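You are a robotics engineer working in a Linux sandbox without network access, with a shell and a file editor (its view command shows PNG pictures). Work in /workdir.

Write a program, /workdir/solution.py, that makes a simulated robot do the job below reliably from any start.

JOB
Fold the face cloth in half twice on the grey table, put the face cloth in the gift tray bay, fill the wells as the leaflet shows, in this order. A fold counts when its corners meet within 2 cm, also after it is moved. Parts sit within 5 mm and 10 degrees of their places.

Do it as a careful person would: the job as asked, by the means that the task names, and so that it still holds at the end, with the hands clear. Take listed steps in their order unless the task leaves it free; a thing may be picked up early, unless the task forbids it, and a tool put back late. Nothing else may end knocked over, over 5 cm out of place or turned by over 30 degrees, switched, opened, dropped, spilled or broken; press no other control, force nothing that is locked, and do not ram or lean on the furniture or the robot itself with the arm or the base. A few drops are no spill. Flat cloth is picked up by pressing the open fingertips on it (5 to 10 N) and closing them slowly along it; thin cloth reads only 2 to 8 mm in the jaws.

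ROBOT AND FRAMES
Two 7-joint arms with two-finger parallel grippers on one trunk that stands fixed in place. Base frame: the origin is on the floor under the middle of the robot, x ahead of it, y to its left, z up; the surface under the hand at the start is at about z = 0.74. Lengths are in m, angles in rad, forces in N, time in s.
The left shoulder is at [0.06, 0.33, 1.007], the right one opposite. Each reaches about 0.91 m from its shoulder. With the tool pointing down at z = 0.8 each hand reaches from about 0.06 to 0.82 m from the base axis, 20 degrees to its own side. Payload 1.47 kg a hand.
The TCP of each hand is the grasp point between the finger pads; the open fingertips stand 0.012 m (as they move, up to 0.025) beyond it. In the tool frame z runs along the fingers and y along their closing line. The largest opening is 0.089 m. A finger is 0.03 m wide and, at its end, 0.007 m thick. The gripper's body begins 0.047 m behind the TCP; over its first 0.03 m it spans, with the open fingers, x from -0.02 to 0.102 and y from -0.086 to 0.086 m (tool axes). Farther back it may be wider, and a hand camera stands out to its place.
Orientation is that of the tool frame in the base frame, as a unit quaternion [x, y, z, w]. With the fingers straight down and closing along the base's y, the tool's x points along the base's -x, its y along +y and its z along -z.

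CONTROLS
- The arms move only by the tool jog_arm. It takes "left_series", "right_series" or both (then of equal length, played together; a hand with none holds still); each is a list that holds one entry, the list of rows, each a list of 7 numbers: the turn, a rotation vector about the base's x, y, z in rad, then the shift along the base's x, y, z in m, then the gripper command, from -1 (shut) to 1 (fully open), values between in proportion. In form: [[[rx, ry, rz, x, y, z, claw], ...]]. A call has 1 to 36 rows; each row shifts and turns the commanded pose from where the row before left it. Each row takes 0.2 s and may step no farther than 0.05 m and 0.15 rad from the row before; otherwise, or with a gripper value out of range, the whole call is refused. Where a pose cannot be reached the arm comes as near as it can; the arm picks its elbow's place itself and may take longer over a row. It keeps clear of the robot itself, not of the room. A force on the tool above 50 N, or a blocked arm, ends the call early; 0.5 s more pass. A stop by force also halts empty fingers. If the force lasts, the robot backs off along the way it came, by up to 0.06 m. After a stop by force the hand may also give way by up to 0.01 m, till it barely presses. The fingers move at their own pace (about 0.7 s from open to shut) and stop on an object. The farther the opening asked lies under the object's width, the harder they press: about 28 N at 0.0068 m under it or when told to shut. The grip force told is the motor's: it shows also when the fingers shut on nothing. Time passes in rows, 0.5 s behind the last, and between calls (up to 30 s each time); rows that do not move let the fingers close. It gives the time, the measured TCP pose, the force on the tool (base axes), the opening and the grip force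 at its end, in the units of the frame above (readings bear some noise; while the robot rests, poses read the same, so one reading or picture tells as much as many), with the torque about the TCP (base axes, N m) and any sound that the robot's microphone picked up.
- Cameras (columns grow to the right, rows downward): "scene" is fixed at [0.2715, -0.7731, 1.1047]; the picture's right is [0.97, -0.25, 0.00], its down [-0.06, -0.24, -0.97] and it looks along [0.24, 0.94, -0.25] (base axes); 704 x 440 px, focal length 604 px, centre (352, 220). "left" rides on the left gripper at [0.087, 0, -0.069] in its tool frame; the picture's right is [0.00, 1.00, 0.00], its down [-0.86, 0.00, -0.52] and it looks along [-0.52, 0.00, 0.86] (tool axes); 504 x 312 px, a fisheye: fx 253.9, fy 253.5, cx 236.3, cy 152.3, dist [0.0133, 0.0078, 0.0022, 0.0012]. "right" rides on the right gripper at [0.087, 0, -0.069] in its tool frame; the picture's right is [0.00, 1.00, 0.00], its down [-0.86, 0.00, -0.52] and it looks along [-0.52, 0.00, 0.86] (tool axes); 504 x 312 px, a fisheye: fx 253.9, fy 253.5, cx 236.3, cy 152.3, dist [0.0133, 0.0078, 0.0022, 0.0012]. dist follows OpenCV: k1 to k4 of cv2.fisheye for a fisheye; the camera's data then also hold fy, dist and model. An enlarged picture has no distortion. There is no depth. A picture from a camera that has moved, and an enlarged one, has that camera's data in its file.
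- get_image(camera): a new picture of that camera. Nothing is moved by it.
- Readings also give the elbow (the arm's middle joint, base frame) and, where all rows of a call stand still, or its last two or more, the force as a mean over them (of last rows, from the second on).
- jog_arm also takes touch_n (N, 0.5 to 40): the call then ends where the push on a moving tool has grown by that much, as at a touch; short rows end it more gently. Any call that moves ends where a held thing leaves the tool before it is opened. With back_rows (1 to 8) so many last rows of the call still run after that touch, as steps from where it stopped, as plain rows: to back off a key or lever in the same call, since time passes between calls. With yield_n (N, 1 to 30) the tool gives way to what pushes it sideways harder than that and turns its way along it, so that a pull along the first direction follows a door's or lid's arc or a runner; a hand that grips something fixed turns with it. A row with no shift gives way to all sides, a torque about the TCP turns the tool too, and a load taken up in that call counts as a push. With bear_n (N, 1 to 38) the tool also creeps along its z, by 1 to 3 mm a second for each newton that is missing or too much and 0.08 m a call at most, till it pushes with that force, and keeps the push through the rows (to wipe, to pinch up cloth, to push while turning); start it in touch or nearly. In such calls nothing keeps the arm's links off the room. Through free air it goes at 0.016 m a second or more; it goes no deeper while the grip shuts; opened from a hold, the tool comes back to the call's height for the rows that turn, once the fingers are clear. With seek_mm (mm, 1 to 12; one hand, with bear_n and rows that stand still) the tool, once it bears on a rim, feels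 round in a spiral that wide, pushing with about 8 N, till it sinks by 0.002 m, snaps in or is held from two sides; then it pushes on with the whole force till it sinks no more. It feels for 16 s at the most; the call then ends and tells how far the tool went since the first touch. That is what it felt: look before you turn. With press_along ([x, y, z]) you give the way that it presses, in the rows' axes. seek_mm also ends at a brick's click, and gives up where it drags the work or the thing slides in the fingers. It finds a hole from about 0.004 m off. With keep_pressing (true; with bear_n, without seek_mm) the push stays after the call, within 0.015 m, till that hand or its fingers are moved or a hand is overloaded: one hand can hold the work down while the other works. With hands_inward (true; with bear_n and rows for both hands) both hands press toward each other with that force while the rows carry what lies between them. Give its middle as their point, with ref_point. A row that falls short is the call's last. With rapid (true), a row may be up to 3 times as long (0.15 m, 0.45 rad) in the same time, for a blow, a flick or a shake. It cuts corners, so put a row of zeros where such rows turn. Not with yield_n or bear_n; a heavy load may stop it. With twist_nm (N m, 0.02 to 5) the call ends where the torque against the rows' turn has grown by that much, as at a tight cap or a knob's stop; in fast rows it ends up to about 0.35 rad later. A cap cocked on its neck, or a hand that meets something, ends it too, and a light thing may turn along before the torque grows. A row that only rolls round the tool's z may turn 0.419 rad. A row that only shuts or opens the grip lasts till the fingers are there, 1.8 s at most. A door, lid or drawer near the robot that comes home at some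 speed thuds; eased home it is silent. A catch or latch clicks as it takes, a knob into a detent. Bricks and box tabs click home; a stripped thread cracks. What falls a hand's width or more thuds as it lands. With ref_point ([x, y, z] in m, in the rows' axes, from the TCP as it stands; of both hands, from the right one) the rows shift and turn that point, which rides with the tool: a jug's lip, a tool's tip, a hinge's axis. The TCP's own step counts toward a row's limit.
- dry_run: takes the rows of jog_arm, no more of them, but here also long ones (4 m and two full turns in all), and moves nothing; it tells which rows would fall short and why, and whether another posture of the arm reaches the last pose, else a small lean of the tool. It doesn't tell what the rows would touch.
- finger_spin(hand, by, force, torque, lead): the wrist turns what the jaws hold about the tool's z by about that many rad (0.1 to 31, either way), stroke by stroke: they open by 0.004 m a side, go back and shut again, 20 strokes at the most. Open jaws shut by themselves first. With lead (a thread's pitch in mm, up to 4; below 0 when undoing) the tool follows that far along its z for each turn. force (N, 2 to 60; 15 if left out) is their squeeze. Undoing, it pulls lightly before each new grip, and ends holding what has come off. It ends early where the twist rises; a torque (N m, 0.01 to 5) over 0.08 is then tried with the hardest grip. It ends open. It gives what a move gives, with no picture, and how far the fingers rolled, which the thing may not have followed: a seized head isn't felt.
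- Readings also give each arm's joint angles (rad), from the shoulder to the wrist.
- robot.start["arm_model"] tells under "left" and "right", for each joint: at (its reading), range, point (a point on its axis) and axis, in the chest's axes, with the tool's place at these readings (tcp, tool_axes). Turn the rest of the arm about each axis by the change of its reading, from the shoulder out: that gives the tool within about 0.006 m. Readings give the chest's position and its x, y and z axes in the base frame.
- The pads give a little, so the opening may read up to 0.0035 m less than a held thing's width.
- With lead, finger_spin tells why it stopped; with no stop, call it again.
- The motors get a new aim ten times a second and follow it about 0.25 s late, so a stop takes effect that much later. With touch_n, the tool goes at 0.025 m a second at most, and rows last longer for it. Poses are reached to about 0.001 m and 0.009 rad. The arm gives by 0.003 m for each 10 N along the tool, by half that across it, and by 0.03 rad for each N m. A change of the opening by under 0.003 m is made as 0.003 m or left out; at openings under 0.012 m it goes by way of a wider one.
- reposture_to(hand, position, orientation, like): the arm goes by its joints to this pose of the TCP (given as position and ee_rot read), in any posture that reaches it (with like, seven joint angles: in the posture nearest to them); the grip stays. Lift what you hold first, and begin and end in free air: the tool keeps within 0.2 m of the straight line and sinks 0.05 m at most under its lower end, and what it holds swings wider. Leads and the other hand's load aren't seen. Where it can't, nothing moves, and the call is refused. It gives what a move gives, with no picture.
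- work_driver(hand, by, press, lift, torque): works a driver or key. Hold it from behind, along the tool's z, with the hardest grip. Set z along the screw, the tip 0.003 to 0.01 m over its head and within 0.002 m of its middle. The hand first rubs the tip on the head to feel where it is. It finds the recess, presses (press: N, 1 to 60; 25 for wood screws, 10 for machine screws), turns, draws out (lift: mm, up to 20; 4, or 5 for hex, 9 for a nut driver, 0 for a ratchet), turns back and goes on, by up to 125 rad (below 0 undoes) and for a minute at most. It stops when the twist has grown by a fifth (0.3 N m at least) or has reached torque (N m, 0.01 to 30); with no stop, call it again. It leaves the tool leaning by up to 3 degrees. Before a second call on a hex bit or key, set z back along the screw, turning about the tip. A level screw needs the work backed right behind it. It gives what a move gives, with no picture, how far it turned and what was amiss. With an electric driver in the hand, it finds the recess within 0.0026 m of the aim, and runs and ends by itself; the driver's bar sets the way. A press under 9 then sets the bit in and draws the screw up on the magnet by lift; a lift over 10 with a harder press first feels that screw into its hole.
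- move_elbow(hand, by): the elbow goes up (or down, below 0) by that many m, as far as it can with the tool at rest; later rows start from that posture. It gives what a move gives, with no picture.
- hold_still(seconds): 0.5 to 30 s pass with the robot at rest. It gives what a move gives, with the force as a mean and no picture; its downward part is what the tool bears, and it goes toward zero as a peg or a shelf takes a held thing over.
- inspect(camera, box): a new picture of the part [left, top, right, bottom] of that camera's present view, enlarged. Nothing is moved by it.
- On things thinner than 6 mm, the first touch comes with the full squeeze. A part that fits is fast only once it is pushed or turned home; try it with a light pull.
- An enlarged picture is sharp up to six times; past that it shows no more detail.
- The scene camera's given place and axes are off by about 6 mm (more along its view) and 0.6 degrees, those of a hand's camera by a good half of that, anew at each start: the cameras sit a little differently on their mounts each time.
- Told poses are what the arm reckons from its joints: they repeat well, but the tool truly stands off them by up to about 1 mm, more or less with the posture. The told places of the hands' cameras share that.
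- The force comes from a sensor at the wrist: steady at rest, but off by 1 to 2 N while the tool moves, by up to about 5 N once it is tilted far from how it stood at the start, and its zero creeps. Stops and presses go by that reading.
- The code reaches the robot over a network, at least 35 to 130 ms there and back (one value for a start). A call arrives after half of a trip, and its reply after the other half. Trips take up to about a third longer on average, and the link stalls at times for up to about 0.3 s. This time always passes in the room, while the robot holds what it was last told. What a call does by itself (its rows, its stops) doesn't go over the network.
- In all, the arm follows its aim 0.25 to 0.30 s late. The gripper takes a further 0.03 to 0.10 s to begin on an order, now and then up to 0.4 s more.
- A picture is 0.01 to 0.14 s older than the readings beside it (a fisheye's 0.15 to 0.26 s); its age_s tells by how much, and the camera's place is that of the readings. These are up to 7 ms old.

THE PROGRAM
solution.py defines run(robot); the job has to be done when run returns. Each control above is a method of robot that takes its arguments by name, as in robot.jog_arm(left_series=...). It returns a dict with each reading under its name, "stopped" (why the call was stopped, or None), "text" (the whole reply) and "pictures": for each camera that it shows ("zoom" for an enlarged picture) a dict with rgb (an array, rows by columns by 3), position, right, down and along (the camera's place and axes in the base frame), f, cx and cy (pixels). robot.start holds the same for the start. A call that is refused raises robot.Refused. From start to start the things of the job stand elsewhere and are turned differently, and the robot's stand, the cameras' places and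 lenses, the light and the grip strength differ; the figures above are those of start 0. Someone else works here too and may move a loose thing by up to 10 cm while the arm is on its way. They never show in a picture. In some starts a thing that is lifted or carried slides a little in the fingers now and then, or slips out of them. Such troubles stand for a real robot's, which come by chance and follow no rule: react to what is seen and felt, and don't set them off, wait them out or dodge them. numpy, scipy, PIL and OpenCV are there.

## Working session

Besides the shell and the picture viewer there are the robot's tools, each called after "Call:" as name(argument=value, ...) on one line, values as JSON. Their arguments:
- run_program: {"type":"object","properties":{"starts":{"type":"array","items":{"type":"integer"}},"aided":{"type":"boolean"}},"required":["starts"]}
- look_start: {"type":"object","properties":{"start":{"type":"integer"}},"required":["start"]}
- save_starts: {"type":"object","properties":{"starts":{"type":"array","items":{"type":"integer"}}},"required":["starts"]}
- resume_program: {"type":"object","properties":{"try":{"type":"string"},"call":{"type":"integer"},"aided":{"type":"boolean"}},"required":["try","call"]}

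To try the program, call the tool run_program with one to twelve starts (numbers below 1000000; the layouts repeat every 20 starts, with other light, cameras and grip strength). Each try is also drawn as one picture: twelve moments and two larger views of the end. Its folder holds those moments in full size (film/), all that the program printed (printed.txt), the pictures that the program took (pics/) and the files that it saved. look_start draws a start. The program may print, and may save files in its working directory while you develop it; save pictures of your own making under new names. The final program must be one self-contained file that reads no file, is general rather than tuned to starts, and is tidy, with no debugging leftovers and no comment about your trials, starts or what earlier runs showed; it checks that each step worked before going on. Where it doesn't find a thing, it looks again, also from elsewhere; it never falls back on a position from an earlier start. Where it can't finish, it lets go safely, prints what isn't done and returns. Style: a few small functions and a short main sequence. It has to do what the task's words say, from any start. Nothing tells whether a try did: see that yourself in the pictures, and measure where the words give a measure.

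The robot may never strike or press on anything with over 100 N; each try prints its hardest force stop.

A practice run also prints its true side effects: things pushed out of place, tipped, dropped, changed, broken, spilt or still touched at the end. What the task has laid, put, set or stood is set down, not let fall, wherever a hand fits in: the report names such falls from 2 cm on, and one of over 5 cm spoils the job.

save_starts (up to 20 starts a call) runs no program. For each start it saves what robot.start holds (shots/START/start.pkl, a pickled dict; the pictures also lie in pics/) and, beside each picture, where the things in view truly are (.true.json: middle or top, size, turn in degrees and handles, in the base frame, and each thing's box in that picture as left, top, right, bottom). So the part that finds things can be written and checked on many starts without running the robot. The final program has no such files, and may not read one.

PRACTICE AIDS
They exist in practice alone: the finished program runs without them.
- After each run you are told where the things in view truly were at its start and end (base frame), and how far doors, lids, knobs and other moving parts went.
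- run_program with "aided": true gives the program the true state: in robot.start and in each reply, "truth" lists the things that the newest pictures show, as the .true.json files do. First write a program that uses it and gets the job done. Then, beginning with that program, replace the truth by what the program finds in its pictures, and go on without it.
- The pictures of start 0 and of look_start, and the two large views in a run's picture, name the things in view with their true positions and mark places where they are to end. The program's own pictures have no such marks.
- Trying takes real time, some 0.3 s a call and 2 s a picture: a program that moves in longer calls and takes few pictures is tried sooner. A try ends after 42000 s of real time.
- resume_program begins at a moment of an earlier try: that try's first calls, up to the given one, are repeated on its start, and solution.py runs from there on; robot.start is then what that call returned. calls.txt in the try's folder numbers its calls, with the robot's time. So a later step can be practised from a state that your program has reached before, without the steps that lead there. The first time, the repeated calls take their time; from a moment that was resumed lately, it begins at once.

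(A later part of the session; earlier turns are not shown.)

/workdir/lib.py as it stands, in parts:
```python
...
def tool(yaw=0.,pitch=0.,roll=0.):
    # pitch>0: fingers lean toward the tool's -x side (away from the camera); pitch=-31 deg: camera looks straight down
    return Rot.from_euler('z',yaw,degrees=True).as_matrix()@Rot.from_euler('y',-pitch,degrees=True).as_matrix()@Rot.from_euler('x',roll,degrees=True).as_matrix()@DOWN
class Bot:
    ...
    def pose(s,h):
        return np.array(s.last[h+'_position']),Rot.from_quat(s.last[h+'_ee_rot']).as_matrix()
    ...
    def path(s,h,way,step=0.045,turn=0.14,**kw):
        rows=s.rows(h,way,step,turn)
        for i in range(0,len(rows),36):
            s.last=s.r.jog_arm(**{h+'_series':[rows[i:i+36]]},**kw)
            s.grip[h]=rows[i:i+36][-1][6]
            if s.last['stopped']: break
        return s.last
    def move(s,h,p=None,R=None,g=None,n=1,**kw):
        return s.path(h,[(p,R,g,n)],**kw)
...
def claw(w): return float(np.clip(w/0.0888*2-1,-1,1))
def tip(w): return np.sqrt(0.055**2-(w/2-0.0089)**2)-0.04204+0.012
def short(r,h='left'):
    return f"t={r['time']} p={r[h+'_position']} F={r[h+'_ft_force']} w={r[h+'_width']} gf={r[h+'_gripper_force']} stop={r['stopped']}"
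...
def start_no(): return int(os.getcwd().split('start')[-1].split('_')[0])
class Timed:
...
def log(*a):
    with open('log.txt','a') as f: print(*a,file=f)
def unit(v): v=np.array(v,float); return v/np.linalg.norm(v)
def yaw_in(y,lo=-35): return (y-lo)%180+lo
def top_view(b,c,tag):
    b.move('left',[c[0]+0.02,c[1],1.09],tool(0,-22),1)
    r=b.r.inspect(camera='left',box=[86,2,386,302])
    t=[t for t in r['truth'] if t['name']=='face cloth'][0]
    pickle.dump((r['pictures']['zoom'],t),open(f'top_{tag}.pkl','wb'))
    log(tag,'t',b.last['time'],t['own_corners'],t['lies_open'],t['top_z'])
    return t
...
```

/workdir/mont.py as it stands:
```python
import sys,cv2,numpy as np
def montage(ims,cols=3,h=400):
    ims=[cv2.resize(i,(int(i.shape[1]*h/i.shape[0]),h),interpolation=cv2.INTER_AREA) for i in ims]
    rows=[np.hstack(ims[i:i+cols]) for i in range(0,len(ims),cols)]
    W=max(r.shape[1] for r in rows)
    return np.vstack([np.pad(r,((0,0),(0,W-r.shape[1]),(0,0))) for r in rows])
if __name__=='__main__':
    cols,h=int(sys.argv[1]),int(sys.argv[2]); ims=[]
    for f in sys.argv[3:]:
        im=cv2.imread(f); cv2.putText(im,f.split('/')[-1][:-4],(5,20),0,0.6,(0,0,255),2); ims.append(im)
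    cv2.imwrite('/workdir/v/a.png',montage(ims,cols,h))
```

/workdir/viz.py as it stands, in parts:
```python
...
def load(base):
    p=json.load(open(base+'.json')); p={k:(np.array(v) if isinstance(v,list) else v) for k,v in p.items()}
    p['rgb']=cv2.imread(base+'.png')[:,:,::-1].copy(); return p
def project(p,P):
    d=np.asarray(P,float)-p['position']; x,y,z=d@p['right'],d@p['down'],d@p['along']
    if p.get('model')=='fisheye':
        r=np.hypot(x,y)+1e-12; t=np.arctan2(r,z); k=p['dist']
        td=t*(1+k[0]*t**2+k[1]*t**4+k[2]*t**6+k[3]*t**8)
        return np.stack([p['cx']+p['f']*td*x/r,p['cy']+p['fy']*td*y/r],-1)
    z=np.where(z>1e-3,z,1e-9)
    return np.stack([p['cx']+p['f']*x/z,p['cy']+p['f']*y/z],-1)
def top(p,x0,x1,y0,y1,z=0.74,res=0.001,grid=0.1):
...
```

Call:
run_program(starts=[0,20,40,60], aided=true)

```text
start 0: the program ran to its end; ended at 66 s after 26 calls; force stops 0; side effects: none; picture: runs/004_start0/film.png
truly, at the start (base frame, m): face cloth middle [0.56, 0.334, 0.76], its own corners [[0.576, 0.407, 0.743], [0.504, 0.344, 0.743], [0.536, 0.193, 0.743], [0.662, 0.394, 0.744]], 36% lying open; grey table top [0.709, 0.311, 0.74], turned -90.0 degrees; gift tray bay top [0.626, 0.091, 0.744], turned -90.0 degrees; yellow guest soap middle [0.447, 0.114, 0.752], turned 146.0 degrees; orange guest soap middle [0.39, 0.038, 0.752], turned 7.0 degrees; red guest soap middle [0.371, 0.165, 0.752], turned -144.0 degrees; purple guest soap middle [0.429, -0.128, 0.752], turned -21.0 degrees; blue guest soap middle [0.405, -0.046, 0.752], turned -168.0 degrees; green guest soap middle [0.49, -0.047, 0.752], turned 87.0 degrees; bath oil vial middle [0.432, 0.182, 0.774], turned 108.0 degrees; bath oil vial middle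 [0.367, -0.132, 0.774], turned -144.0 degrees; lip balm stick middle [0.492, 0.181, 0.772], turned 75.0 degrees; lip balm stick middle [0.473, 0.042, 0.772], turned -123.0 degrees; lip balm stick middle [0.347, -0.022, 0.772], turned 83.0 degrees; gift tray middle [0.626, 0.013, 0.752], turned -90.0 degrees; yellow soap strip middle [0.599, -0.236, 0.747], turned -1.0 degrees
truly, at the end (base frame, m): face cloth middle [0.503, 0.43, 0.75], its own corners [[0.474, 0.482, 0.746], [0.402, 0.395, 0.744], [0.629, 0.3, 0.743], [0.592, 0.567, 0.744]], 67% lying open; grey table top [0.709, 0.311, 0.74], turned -90.0 degrees; gift tray bay top [0.626, 0.091, 0.744], turned -90.0 degrees; yellow guest soap middle [0.447, 0.114, 0.752], turned 146.0 degrees; orange guest soap middle [0.39, 0.038, 0.752], turned 7.0 degrees; red guest soap middle [0.371, 0.165, 0.752], turned -144.0 degrees; purple guest soap middle [0.429, -0.128, 0.752], turned -21.0 degrees; blue guest soap middle [0.405, -0.046, 0.752], turned -168.0 degrees; green guest soap middle [0.49, -0.047, 0.752], turned 87.0 degrees; bath oil vial middle [0.432, 0.182, 0.774], turned 108.0 degrees; bath oil vial middle [0.367, -0.132, 0.774], turned -144.0 degrees; lip balm stick middle [0.492, 0.181, 0.772], turned 75.0 degrees; lip balm stick middle [0.473, 0.042, 0.772], turned -123.0 degrees; lip balm stick middle [0.347, -0.022, 0.772], turned 83.0 degrees; gift tray middle [0.626, 0.013, 0.752], turned -90.0 degrees; yellow soap strip middle [0.599, -0.236, 0.747], turned -1.0 degrees

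start 20: the program ran to its end; ended at 64 s after 26 calls; force stops 0; side effects: none; picture: runs/004_start20/film.png
truly, at the start (base frame, m): face cloth middle [0.56, 0.334, 0.76], its own corners [[0.576, 0.407, 0.743], [0.504, 0.344, 0.743], [0.536, 0.192, 0.743], [0.662, 0.394, 0.744]], 36% lying open; grey table top [0.709, 0.311, 0.74], turned -90.0 degrees; gift tray bay top [0.626, 0.09, 0.744], turned -90.0 degrees; yellow guest soap middle [0.447, 0.114, 0.752], turned 146.0 degrees; orange guest soap middle [0.39, 0.038, 0.752], turned 7.0 degrees; red guest soap middle [0.371, 0.165, 0.752], turned -145.0 degrees; purple guest soap middle [0.429, -0.128, 0.752], turned -21.0 degrees; blue guest soap middle [0.405, -0.046, 0.752], turned -168.0 degrees; green guest soap middle [0.49, -0.047, 0.752], turned 86.0 degrees; bath oil vial middle [0.432, 0.182, 0.774], turned 108.0 degrees; bath oil vial middle [0.367, -0.132, 0.774], turned -144.0 degrees; lip balm stick middle [0.492, 0.181, 0.772], turned 75.0 degrees; lip balm stick middle [0.473, 0.042, 0.772], turned -123.0 degrees; lip balm stick middle [0.347, -0.022, 0.772], turned 83.0 degrees; yellow soap strip middle [0.599, -0.236, 0.747], turned -1.0 degrees; gift tray middle [0.626, 0.013, 0.752], turned -90.0 degrees
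truly, at the end (base frame, m): face cloth middle [0.48, 0.403, 0.751], its own corners [[0.419, 0.469, 0.743], [0.393, 0.371, 0.778], [0.627, 0.299, 0.743], [0.538, 0.552, 0.745]], 63% lying open; grey table top [0.709, 0.311, 0.74], turned -90.0 degrees; gift tray bay top [0.626, 0.09, 0.744], turned -90.0 degrees; yellow guest soap middle [0.447, 0.114, 0.752], turned 146.0 degrees; orange guest soap middle [0.39, 0.038, 0.752], turned 7.0 degrees; red guest soap middle [0.371, 0.165, 0.752], turned -145.0 degrees; purple guest soap middle [0.429, -0.128, 0.752], turned -21.0 degrees; blue guest soap middle [0.405, -0.046, 0.752], turned -168.0 degrees; green guest soap middle [0.49, -0.047, 0.752], turned 86.0 degrees; bath oil vial middle [0.432, 0.182, 0.774], turned 108.0 degrees; bath oil vial middle [0.367, -0.132, 0.774], turned -144.0 degrees; lip balm stick middle [0.492, 0.181, 0.772], turned 75.0 degrees; lip balm stick middle [0.473, 0.042, 0.772], turned -123.0 degrees; lip balm stick middle [0.347, -0.022, 0.772], turned 83.0 degrees; yellow soap strip middle [0.599, -0.236, 0.747], turned -1.0 degrees; gift tray middle [0.626, 0.013, 0.752], turned -90.0 degrees

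start 40: the program ran to its end; ended at 21 s after 6 calls; force stops 0; side effects: none; picture: runs/004_start40/film.png
truly, at the start (base frame, m): face cloth middle [0.56, 0.334, 0.76], its own corners [[0.576, 0.407, 0.743], [0.504, 0.344, 0.743], [0.536, 0.193, 0.743], [0.662, 0.394, 0.744]], 36% lying open; grey table top [0.709, 0.311, 0.74], turned -90.0 degrees; gift tray bay top [0.626, 0.091, 0.744], turned -90.0 degrees; yellow guest soap middle [0.447, 0.114, 0.752], turned 146.0 degrees; orange guest soap middle [0.39, 0.038, 0.752], turned 7.0 degrees; red guest soap middle [0.371, 0.165, 0.752], turned -144.0 degrees; purple guest soap middle [0.429, -0.128, 0.752], turned -21.0 degrees; blue guest soap middle [0.405, -0.046, 0.752], turned -168.0 degrees; green guest soap middle [0.49, -0.047, 0.752], turned 87.0 degrees; bath oil vial middle [0.432, 0.182, 0.774], turned 108.0 degrees; bath oil vial middle [0.367, -0.132, 0.774], turned -144.0 degrees; lip balm stick middle [0.492, 0.181, 0.772], turned 75.0 degrees; lip balm stick middle [0.473, 0.042, 0.772], turned -123.0 degrees; lip balm stick middle [0.347, -0.022, 0.772], turned 83.0 degrees; yellow soap strip middle [0.599, -0.236, 0.747], turned -1.0 degrees; purple soap strip middle [0.599, -0.28, 0.747], turned 0.0 degrees
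truly, at the end (base frame, m): face cloth middle [0.502, 0.511, 0.753], its own corners [[0.542, 0.556, 0.742], [0.489, 0.336, 0.746], [0.452, 0.447, 0.772], [0.503, 0.698, 0.753]], 46% lying open; grey table top [0.709, 0.311, 0.74], turned -90.0 degrees; gift tray bay top [0.626, 0.091, 0.744], turned -90.0 degrees; yellow guest soap middle [0.447, 0.114, 0.752], turned 146.0 degrees; orange guest soap middle [0.39, 0.038, 0.752], turned 7.0 degrees; red guest soap middle [0.371, 0.165, 0.752], turned -144.0 degrees; purple guest soap middle [0.429, -0.128, 0.752], turned -21.0 degrees; blue guest soap middle [0.405, -0.046, 0.752], turned -168.0 degrees; green guest soap middle [0.49, -0.047, 0.752], turned 87.0 degrees; bath oil vial middle [0.432, 0.182, 0.774], turned 108.0 degrees; bath oil vial middle [0.367, -0.132, 0.774], turned -144.0 degrees; lip balm stick middle [0.492, 0.181, 0.772], turned 75.0 degrees; lip balm stick middle [0.473, 0.042, 0.772], turned -123.0 degrees; lip balm stick middle [0.347, -0.022, 0.772], turned 83.0 degrees; yellow soap strip middle [0.599, -0.236, 0.747], turned -1.0 degrees; purple soap strip middle [0.599, -0.28, 0.747], turned 0.0 degrees

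start 60: the program ran to its end; ended at 15 s after 9 calls; force stops 0; side effects: none; picture: runs/004_start60/film.png
truly, at the start (base frame, m): face cloth middle [0.56, 0.334, 0.76], its own corners [[0.576, 0.407, 0.743], [0.504, 0.344, 0.743], [0.536, 0.192, 0.743], [0.662, 0.394, 0.744]], 36% lying open; grey table top [0.709, 0.311, 0.74], turned -90.0 degrees; gift tray bay top [0.626, 0.09, 0.744], turned -90.0 degrees; yellow guest soap middle [0.447, 0.114, 0.752], turned 146.0 degrees; orange guest soap middle [0.39, 0.038, 0.752], turned 7.0 degrees; red guest soap middle [0.371, 0.165, 0.752], turned -145.0 degrees; purple guest soap middle [0.429, -0.128, 0.752], turned -21.0 degrees; blue guest soap middle [0.405, -0.046, 0.752], turned -168.0 degrees; green guest soap middle [0.49, -0.047, 0.752], turned 86.0 degrees; bath oil vial middle [0.432, 0.182, 0.774], turned 108.0 degrees; bath oil vial middle [0.367, -0.132, 0.774], turned -144.0 degrees; lip balm stick middle [0.492, 0.181, 0.772], turned 75.0 degrees; lip balm stick middle [0.473, 0.042, 0.772], turned -123.0 degrees; lip balm stick middle [0.347, -0.022, 0.772], turned 83.0 degrees; gift tray middle [0.626, 0.013, 0.752], turned -90.0 degrees; yellow soap strip middle [0.599, -0.236, 0.747], turned -1.0 degrees
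truly, at the end (base frame, m): face cloth middle [0.56, 0.334, 0.76], its own corners [[0.576, 0.407, 0.743], [0.504, 0.344, 0.743], [0.536, 0.192, 0.743], [0.662, 0.394, 0.744]], 36% lying open; grey table top [0.709, 0.311, 0.74], turned -90.0 degrees; gift tray bay top [0.626, 0.09, 0.744], turned -90.0 degrees; yellow guest soap middle [0.447, 0.114, 0.752], turned 146.0 degrees; orange guest soap middle [0.39, 0.038, 0.752], turned 7.0 degrees; red guest soap middle [0.371, 0.165, 0.752], turned -145.0 degrees; purple guest soap middle [0.429, -0.128, 0.752], turned -21.0 degrees; blue guest soap middle [0.405, -0.046, 0.752], turned -168.0 degrees; green guest soap middle [0.489, -0.048, 0.752], turned 86.0 degrees; bath oil vial middle [0.432, 0.182, 0.774], turned 108.0 degrees; bath oil vial middle [0.367, -0.132, 0.774], turned -144.0 degrees; lip balm stick middle [0.492, 0.181, 0.772], turned 75.0 degrees; lip balm stick middle [0.473, 0.042, 0.772], turned -123.0 degrees; lip balm stick middle [0.347, -0.022, 0.772], turned 83.0 degrees; gift tray middle [0.626, 0.013, 0.752], turned -90.0 degrees; yellow soap strip middle [0.599, -0.236, 0.747], turned -1.0 degrees
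```

```bash
cd /workdir; for d in $(ls -d runs/* | tail -4); do echo $d; cat $d/log.txt; head -1 $d/timing.txt; tail -1 $d/timing.txt; done; cat runs/*start60/timing.txt;  cat runs/*start40/timing.txt
```

```text
runs/004_start0
0 t 1.5 [[0.576, 0.407, 0.743], [0.504, 0.344, 0.743], [0.536, 0.193, 0.743], [0.662, 0.394, 0.744]] 0.36 0.797
  touch t=7.0 p=[0.6468, 0.385, 0.7687] F=[0.3, -0.1, 1.2] w=0.0396 gf=0.1 stop=stopped in row 1 (
  shut t=14.7 p=[0.6472, 0.3845, 0.7686] F=[-1.1, -0.3, 7.1] w=0.0067 gf=4.7 stop=None
1 t 22.1 [[0.574, 0.442, 0.743], [0.503, 0.363, 0.743], [0.714, 0.315, 0.743], [0.621, 0.575, 0.744]] 0.6 0.787
  touch t=27.4 p=[0.5217, 0.3743, 0.7793] F=[-0.3, 0.8, 5.3] w=0.0404 gf=0.5 stop=stopped in row 1
  shut t=30.2 p=[0.523, 0.3745, 0.7816] F=[0.4, 0.7, 7.0] w=0.0076 gf=26.6 stop=None
2 t 37.4 [[0.428, 0.388, 0.743], [0.367, 0.298, 0.744], [0.583, 0.273, 0.743], [0.466, 0.525, 0.743]] 0.61 0.784
  touch t=40.7 p=[0.4322, 0.3694, 0.7731] F=[-0.4, 0.4, 3.3] w=0.0404 gf=0.1 stop=stopped in row 1
  shut t=43.9 p=[0.4322, 0.3701, 0.772] F=[0.1, 0.2, 6.7] w=0.01 gf=24.4 stop=None
3 t 49.1 [[0.381, 0.537, 0.756], [0.332, 0.44, 0.744], [0.561, 0.501, 0.743], [0.46, 0.641, 0.744]] 0.5 0.786
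  touch t=53.5 p=[0.5431, 0.5027, 0.7685] F=[-0.2, -0.1, 2.3] w=0.0396 gf=0.3 stop=stopped in row 
  shut t=60.5 p=[0.5434, 0.5025, 0.7686] F=[-1.7, 0.7, 6.7] w=0.0065 gf=4.1 stop=None
4 t 66.4 [[0.474, 0.482, 0.746], [0.402, 0.395, 0.744], [0.629, 0.3, 0.743], [0.592, 0.567, 0.744]] 0.67 0.781
jog_arm real 3.9 sim 1.5 at 1.5 wall 02:23:17
inspect real 1.8 sim 0.0 at 66.4 wall 02:34:21
runs/004_start20
0 t 1.8 [[0.576, 0.407, 0.743], [0.504, 0.344, 0.743], [0.536, 0.192, 0.743], [0.662, 0.394, 0.744]] 0.36 0.797
  touch t=6.3 p=[0.5266, 0.339, 0.7775] F=[-1.1, 0.6, 5.4] w=0.0428 gf=2.3 stop=stopped in row 1 (
  shut t=8.7 p=[0.5287, 0.339, 0.7867] F=[1.0, -0.3, 7.9] w=0.0097 gf=26.9 stop=None
1 t 16.4 [[0.34, 0.388, 0.743], [0.343, 0.285, 0.743], [0.492, 0.222, 0.743], [0.454, 0.466, 0.745]] 0.44 0.787
  touch t=20.0 p=[0.3551, 0.3745, 0.7716] F=[-0.4, 0.7, 3.4] w=0.0407 gf=0.3 stop=stopped in row 1
  shut t=22.8 p=[0.357, 0.3748, 0.7753] F=[0.8, 0.5, 7.1] w=0.0092 gf=27.7 stop=None
2 t 28.1 [[0.364, 0.558, 0.745], [0.304, 0.485, 0.739], [0.446, 0.32, 0.743], [0.498, 0.59, 0.746]] 0.51 0.786
  touch t=33.9 p=[0.4859, 0.5772, 0.7685] F=[-0.1, -0.1, 1.9] w=0.0396 gf=0.6 stop=stopped in row 
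  shut t=41.7 p=[0.4857, 0.5769, 0.7687] F=[-0.5, -1.2, 6.7] w=0.0071 gf=3.6 stop=None
3 t 47.0 [[0.364, 0.559, 0.746], [0.303, 0.485, 0.74], [0.464, 0.326, 0.743], [0.501, 0.598, 0.745]] 0.54 0.785
  touch t=50.5 p=[0.4572, 0.3418, 0.768] F=[0.4, 0.4, 2.2] w=0.0405 gf=0.6 stop=stopped in row 1 (
  shut t=58.5 p=[0.4573, 0.3418, 0.7683] F=[-0.8, 1.6, 6.8] w=0.0071 gf=3.7 stop=None
4 t 63.5 [[0.419, 0.469, 0.743], [0.393, 0.371, 0.778], [0.627, 0.299, 0.743], [0.538, 0.552, 0.745]] 0.63 0.782
jog_arm real 4.5 sim 1.8 at 1.8 wall 02:23:18
inspect real 1.8 sim 0.0 at 63.5 wall 02:33:27
runs/004_start40
  touch t=6.0 p=[0.6506, 0.3818, 0.7675] F=[-0.3, 0.4, 2.3] w=0.0395 gf=0.1 stop=stopped in row 1 
  shut t=9.5 p=[0.651, 0.3807, 0.7677] F=[-1.5, -0.8, 7.3] w=0.0039 gf=23.1 stop=None
1 t 21.2 [[0.542, 0.556, 0.742], [0.489, 0.336, 0.746], [0.452, 0.447, 0.772], [0.503, 0.698, 0.753]] 0.46 0.775
jog_arm real 15.2 sim 4.6 at 4.6 wall 02:23:28
inspect real 1.8 sim 0.0 at 21.2 wall 02:26:31
runs/004_start60
t=6.7 p=[0.4896, -0.0467, 0.7761] F=[-0.1, -0.4, -0.3] w=0.038 gf=27.3 stop=None
jog_arm real 5.5 sim 2.2 at 2.2 wall 02:23:19
jog_arm real 10.8 sim 3.0 at 15.1 wall 02:24:06
jog_arm real 5.5 sim 2.2 at 2.2 wall 02:23:19
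inspect real 1.5 sim 0.0 at 2.2 wall 02:23:20
jog_arm real 6.5 sim 2.7 at 4.9 wall 02:23:27
jog_arm real 5.4 sim 1.8 at 6.7 wall 02:23:32
inspect real 1.6 sim 0.0 at 6.7 wall 02:23:34
jog_arm real 7.1 sim 1.7 at 8.4 wall 02:23:41
inspect real 1.4 sim 0.0 at 8.4 wall 02:23:42
hold_still real 12.5 sim 3.7 at 12.1 wall 02:23:55
jog_arm real 10.8 sim 3.0 at 15.1 wall 02:24:06
jog_arm real 15.2 sim 4.6 at 4.6 wall 02:23:28
jog_arm real 14.8 sim 1.4 at 6.0 wall 02:23:43
jog_arm real 45.5 sim 3.5 at 9.5 wall 02:24:29
jog_arm real 102.8 sim 8.5 at 18.0 wall 02:26:11
jog_arm real 18.1 sim 3.2 at 21.2 wall 02:26:30
inspect real 1.8 sim 0.0 at 21.2 wall 02:26:31
```

```bash
cd /workdir; cat > tops.py <<'EOF'
import sys,pickle,glob,os
from viz import *
from mont import montage
cols=int(sys.argv[1]); res=float(sys.argv[2]); ims=[]
for d in sys.argv[3:]:
    for f in sorted(glob.glob(d+'/top_*.pkl'),key=os.path.getmtime) if os.path.isdir(d) else [d]:
        p,t=pickle.load(open(f,'rb'))
        c=np.array(t['centre']); x1=c[0]+0.21; y1=c[1]+0.21
        im=top(p,x1-0.42,x1,y1-0.42,y1,z=0.745,res=res)
        for k,q in enumerate(t['own_corners']):
            q=np.array(q); q=p['position']+(q-p['position'])*(0.745-p['position'][2])/(q[2]-p['position'][2])
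            uv=(int((y1-q[1])/res),int((x1-q[0])/res)); cv2.circle(im,uv,2,(255,0,0),-1); cv2.putText(im,str(k),(uv[0]+4,uv[1]),0,0.45,(255,0,0),1)
        cv2.putText(im,f.split('start')[1].replace('/top_',':')[:-4],(30,im.shape[0]-8),0,0.55,(0,0,255),2)
        ims.append(im)
cv2.imwrite('v/a.png',montage(ims,cols,ims[0].shape[0]))
EOF
python3 tops.py 4 0.0011 runs/004_start0 runs/004_start20 runs/004_start40
```

```text
(no output)
```

View /workdir/v/a.png

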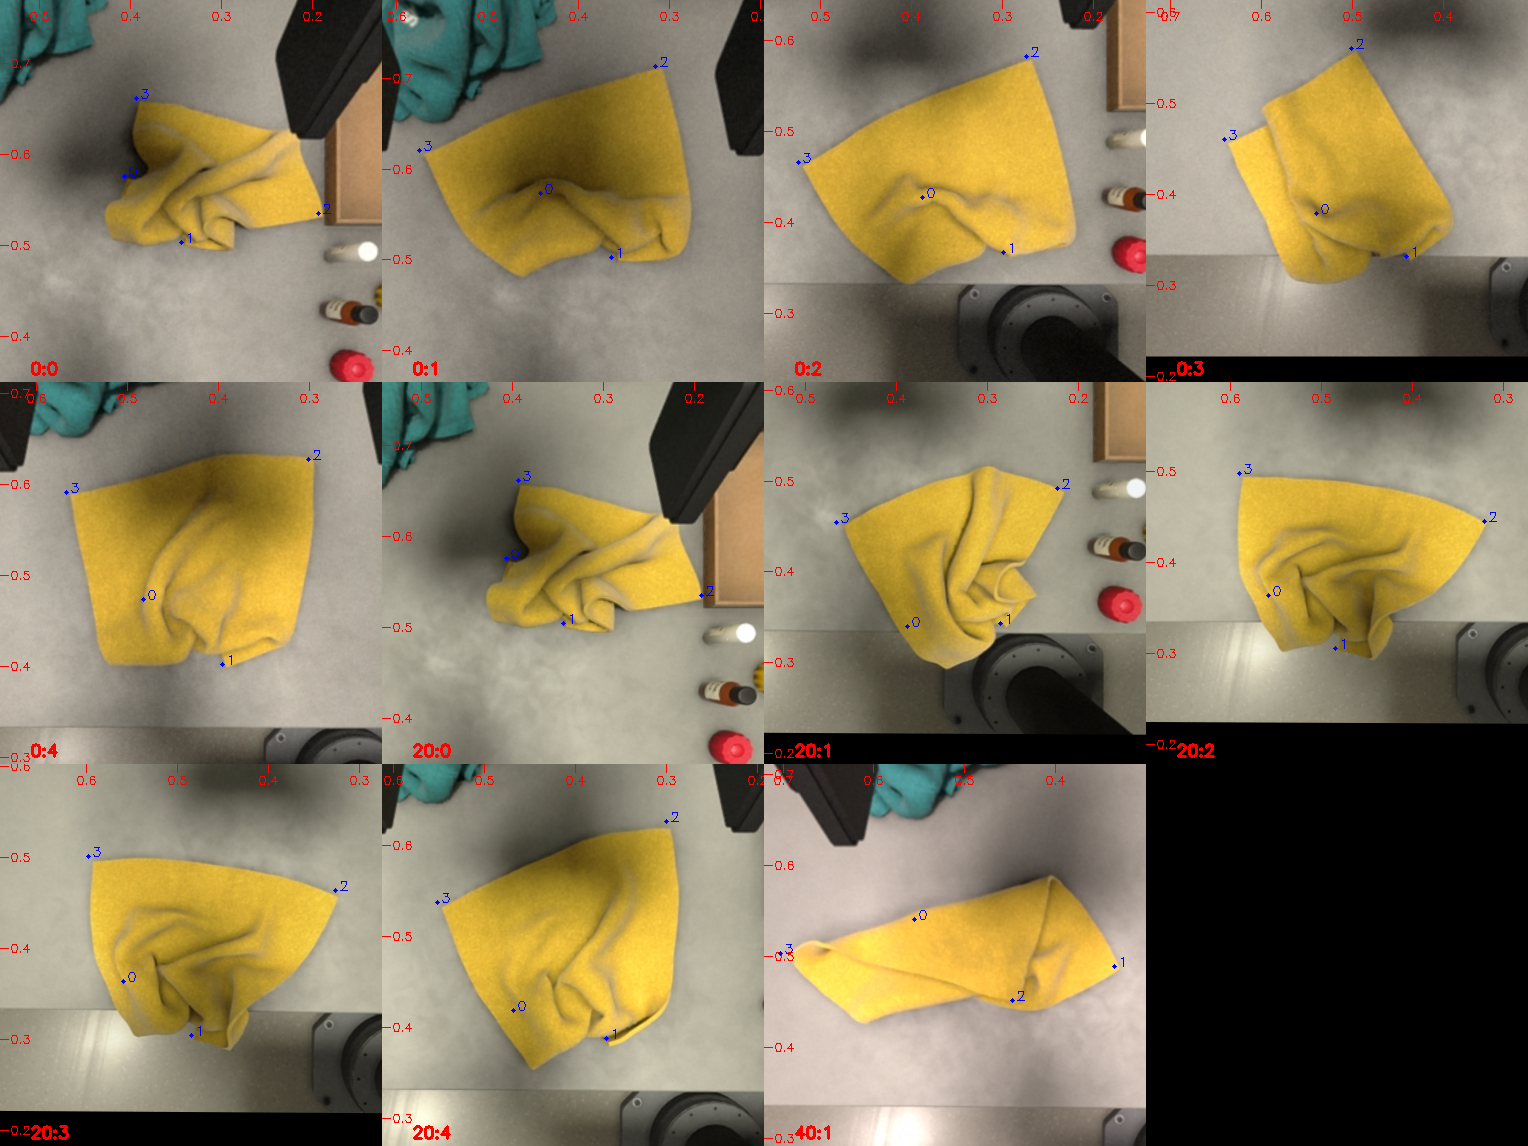

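```bash
cd /workdir
cat >> lib.py <<'EOF'
def both(b,way,step=0.045,turn=0.14,**kw):
    """way: list of ((pL,RL,gL),(pR,RR,gR),nmin)"""
    st={h:[*b.pose(h),b.grip[h]] for h in('left','right')}; rows={'left':[],'right':[]}
    for w in way:
        seg={}; n=w[2] if len(w)>2 else 1
        for h,t in zip(('left','right'),w[:2]):
            t=list(t or [])+[None]*3; p,R,g=st[h]
            q=p if t[0] is None else np.array(t[0],float); S=R if t[1] is None else t[1]; g2=g if t[2] is None else t[2]
            rv=Rot.from_matrix(S@R.T).as_rotvec(); d=q-p; seg[h]=(rv,d,g,g2); st[h]=[q,S,g2]
            n=max(n,int(np.ceil(max(np.linalg.norm(d)/step,np.linalg.norm(rv)/turn))))
        for h,(rv,d,g,g2) in seg.items(): rows[h]+=[[float(x) for x in [*(rv/n),*(d/n),g+(g2-g)*(i+1)/n]] for i in range(n)]
    for i in range(0,len(rows['left']),36):
        b.last=b.r.jog_arm(left_series=[rows['left'][i:i+36]],right_series=[rows['right'][i:i+36]],**kw)
        for h in rows: b.grip[h]=rows[h][i:i+36][-1][6]
        if b.last['stopped']: log('STOP',b.last['stopped']); break
    return b.last
def ang(v): return np.degrees(np.arctan2(v[1],v[0]))
def vec(a): return np.array([np.cos(np.radians(a)),np.sin(np.radians(a))])
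def tcp_for(xy,z,R,w=0.01):
    """TCP that puts the fingertips' lowest edge at height z with the tip middle over xy"""
    return np.array([xy[0],xy[1],z+0.015*abs(R[2,0])])-R[:,2]*tip(w)
def snap(b,cam,tag,box=(86,2,386,302),save=True):
    r=b.r.inspect(camera=cam,box=list(box)) if box else b.r.get_image(camera=cam)
    t=[t for t in r['truth'] if t['name']=='face cloth']
    t=t[0] if t else None
    if t: log(tag,'t',b.last['time'],t['own_corners'],t['lies_open'],t['top_z'])
    pickle.dump((r['pictures']['zoom' if box else cam],t),open(f'snap_{tag}.pkl','wb'))
    return t
def grab(b,h,xy,R,w,f=7,z0=0.75):
    b.path(h,[(tcp_for(xy,z0+0.05,R,w),R,claw(w)),(tcp_for(xy,z0,R,w),None,None,2)])
    r=b.move(h,tcp_for(xy,0.73,R,w),touch_n=5); log('  touch',short(r,h)[:90])
    p=b.pose(h)[0]; n=6; g0=claw(w)
    rows=[[0,0,0,0,0,0,g0]]+[[0,0,0,0.0001*(-1)**i,0,0,g0+(-1-g0)*min(1,(i+1)/n)] for i in range(n+2)]
    b.last=r=b.r.jog_arm(**{h+'_series':[rows]},bear_n=f,press_along=[0,0,-1]); b.grip[h]=-1; log('  shut',short(r,h))
EOF
cat > solution.py <<'EOF'
import sys,os,time
sys.path.insert(0,'/workdir')
from lib import *
def pull(b,t,k,goal,u):
    c=np.array(t['own_corners'][k][:2]); u=unit(u); R=tool(yaw_in(ang(u)))
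    grab(b,'left',c-u*0.02,R,0.04)
    q=np.array(goal)-u*0.02
    b.path('left',[(b.pose('left')[0]+[0,0,0.02],),(tcp_for(q,0.765,R),),(tcp_for(q,0.748,R),),(None,None,claw(0.045),1),(tcp_for(q,0.82,R),)],step=0.04)
def arc(a,c,h,z1,n=8,s0=0,s1=1):
    return [(a+(c-a)*(1-np.cos(np.pi*s))/2,0.745+h*np.sin(np.pi*s)+(z1-0.745)*s) for s in np.linspace(s0,s1,n+1)[1:]]
def run(robot):
    b=Bot(Timed(robot)); s=start_no()//20
    T={t['name']:t for t in robot.start['truth']}; O=np.array(T['grey table']['top'][:2]); t=T['face cloth']
    diag,w,inset=[(0,0.04,0.012),(0,0.03,0.025),(1,0.04,0.015),(0,0.03,0.005)][s%4]; par=s//4
    log('variant',diag,w,inset,par)
    C=O+[-0.2,0.12]
    both(b,[(([0.62,0.38,0.9],tool(45),claw(0.04)),([0.42,-0.05,1.0],tool(-90,-25),claw(w)))],rapid=True,turn=0.3,step=0.08)
    pull(b,t,3,O+[-0.11,0.26],[1,1])
    t=top_view(b,C,'1')
    c=np.array(t['own_corners'])[:,:2]; e=unit(c[3]-c[2]); n=np.array([e[1],-e[0]])
    pull(b,t,2,O+[-0.17,-0.05],n-e)
    t=top_view(b,C,'2')
    c=np.array(t['own_corners'])[:,:2]; e=unit(c[3]-c[2]); n=np.array([e[1],-e[0]]); a=ang(e)
    RL=lambda a:tool(a-45*diag,-10); RR=lambda a:tool(a-180+45*diag*0,-25)
    pl=c[3]-e*0.015-n*inset; pr=c[2]+e*0.022-n*inset
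    both(b,[((tcp_for(pl,0.85,RL(a)),RL(a),claw(w)),(tcp_for(pr,0.88,RR(a)),RR(a)))],rapid=True,turn=0.25,step=0.07)
    grab(b,'right',pr,RR(a),w); grab(b,'left',pl,RL(a),w)
    snap(b,'left','gl',(136,112,336,312)); snap(b,'right','gr',(136,112,336,312))
    span=0.243; y0=O[1]-0.03; xe=O[0]-0.2
    def W(x,z,sp=span,g=None,n=1,y=y0): return ((tcp_for([x,y+sp],z,RL(90)),RL(90),g),(tcp_for([x,y],z,RR(90)),RR(90),g),n)
    both(b,[((tcp_for(pl,0.80,RL(a)),),(tcp_for(pr,0.80,RR(a)),),2),W(xe+0.05,1.06,span-0.01)],step=0.04)
    for sp in(span-0.01,span,span+0.01)[1:]:
        r=both(b,[W(xe+0.05,1.06,sp),(None,None,2)]); log('span',sp,r['left_ft_force'],r['right_ft_force'],r['left_width'],r['right_width'])
    t=snap(b,'scene','hang',None)
    both(b,[W(xe+0.05,1.03),W(xe,0.995),W(xe-0.17,0.84),W(xe-0.10,0.835)],step=0.03)
    t=snap(b,'left','midl'); snap(b,'right','midr')
    c=np.array(t['own_corners'])[:,:2]; e=unit(c[0]-c[1]); n=np.array([e[1],-e[0]]); a=ang(e); m=(c[0]+c[1])/2+e*0.0035-n*inset
    def F(back,z,g=None,k=1): return ((tcp_for(m+e*span/2-n*back,z,RL(a)),RL(a),g),(tcp_for(m-e*span/2-n*back,z,RR(a)),RR(a),g),k)
    log('aim',m+e*span/2,m-e*span/2)
    both(b,[F(0.04,0.81),F(0.01,0.775),F(0,0.752,k=2)],step=0.025)
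    snap(b,'left','endl'); snap(b,'right','endr')
    both(b,[F(0,0.752,claw(w+0.01),2),F(0,0.84)])
    both(b,[(([C[0]+0.02,C[1],1.09],tool(0,-22),1),([0.42,-0.1,1.0],))],rapid=True,turn=0.25,step=0.07)
    t=top_view(b,C,'3')
    # second fold: left end over to the right end
    c=np.array(t['own_corners'])[:,:2]; l=(c[0]+c[3])/2; r=(c[1]+c[2])/2; e=unit(l-r); n=np.array([e[1],-e[0]])
    i2=0.015 if par else 0.012
    p=l-n*0.068-e*i2; q=r-n*0.068+e*i2; R=tool(ang(e)-(0 if par else 90))
    grab(b,'left',p,R,0.04,z0=0.76)
    way=[(tcp_for(xy,z,R),) for xy,z in arc(p,q,0.10,0.757,10)]
    b.path('left',way[:5],step=0.03); snap(b,'scene','f2',None);snap(b,'left','f2l')
    b.path('left',way[5:],step=0.03); snap(b,'left','f2e'); log('aim',q)
    b.path('left',[(None,None,claw(0.05),2),(tcp_for(q,0.84,R),)])
    t=top_view(b,C,'4')
    c=np.array(t['own_corners'])[:,:2]; p=c.mean(0)-n*0.068+e*i2
    grab(b,'left',p,R,0.045,z0=0.77)
    B=np.array(T['gift tray bay']['top'][:2]); R2=tool(0 if not par else 90)
    b.path('left',[(tcp_for(p+e*0.03,0.80,R),),(tcp_for(p+e*0.08,0.93,R),),(tcp_for(B+[0,0.07],0.93,R2),R2)],step=0.03)
    snap(b,'scene','carry',None)
    q=B-[0,0.065-i2]
    b.path('left',[(tcp_for(B+[0,0.07],0.885,R2),),(tcp_for(B+[0,0.04],0.86,R2),),(tcp_for(q,0.775,R2),),(tcp_for(q,0.757,R2),),(None,None,claw(0.045),2),(tcp_for(q,0.86,R2),)],step=0.025)
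    t=top_view(b,B+[0,0.05],'5')
EOF
```

```text
(no output)
```

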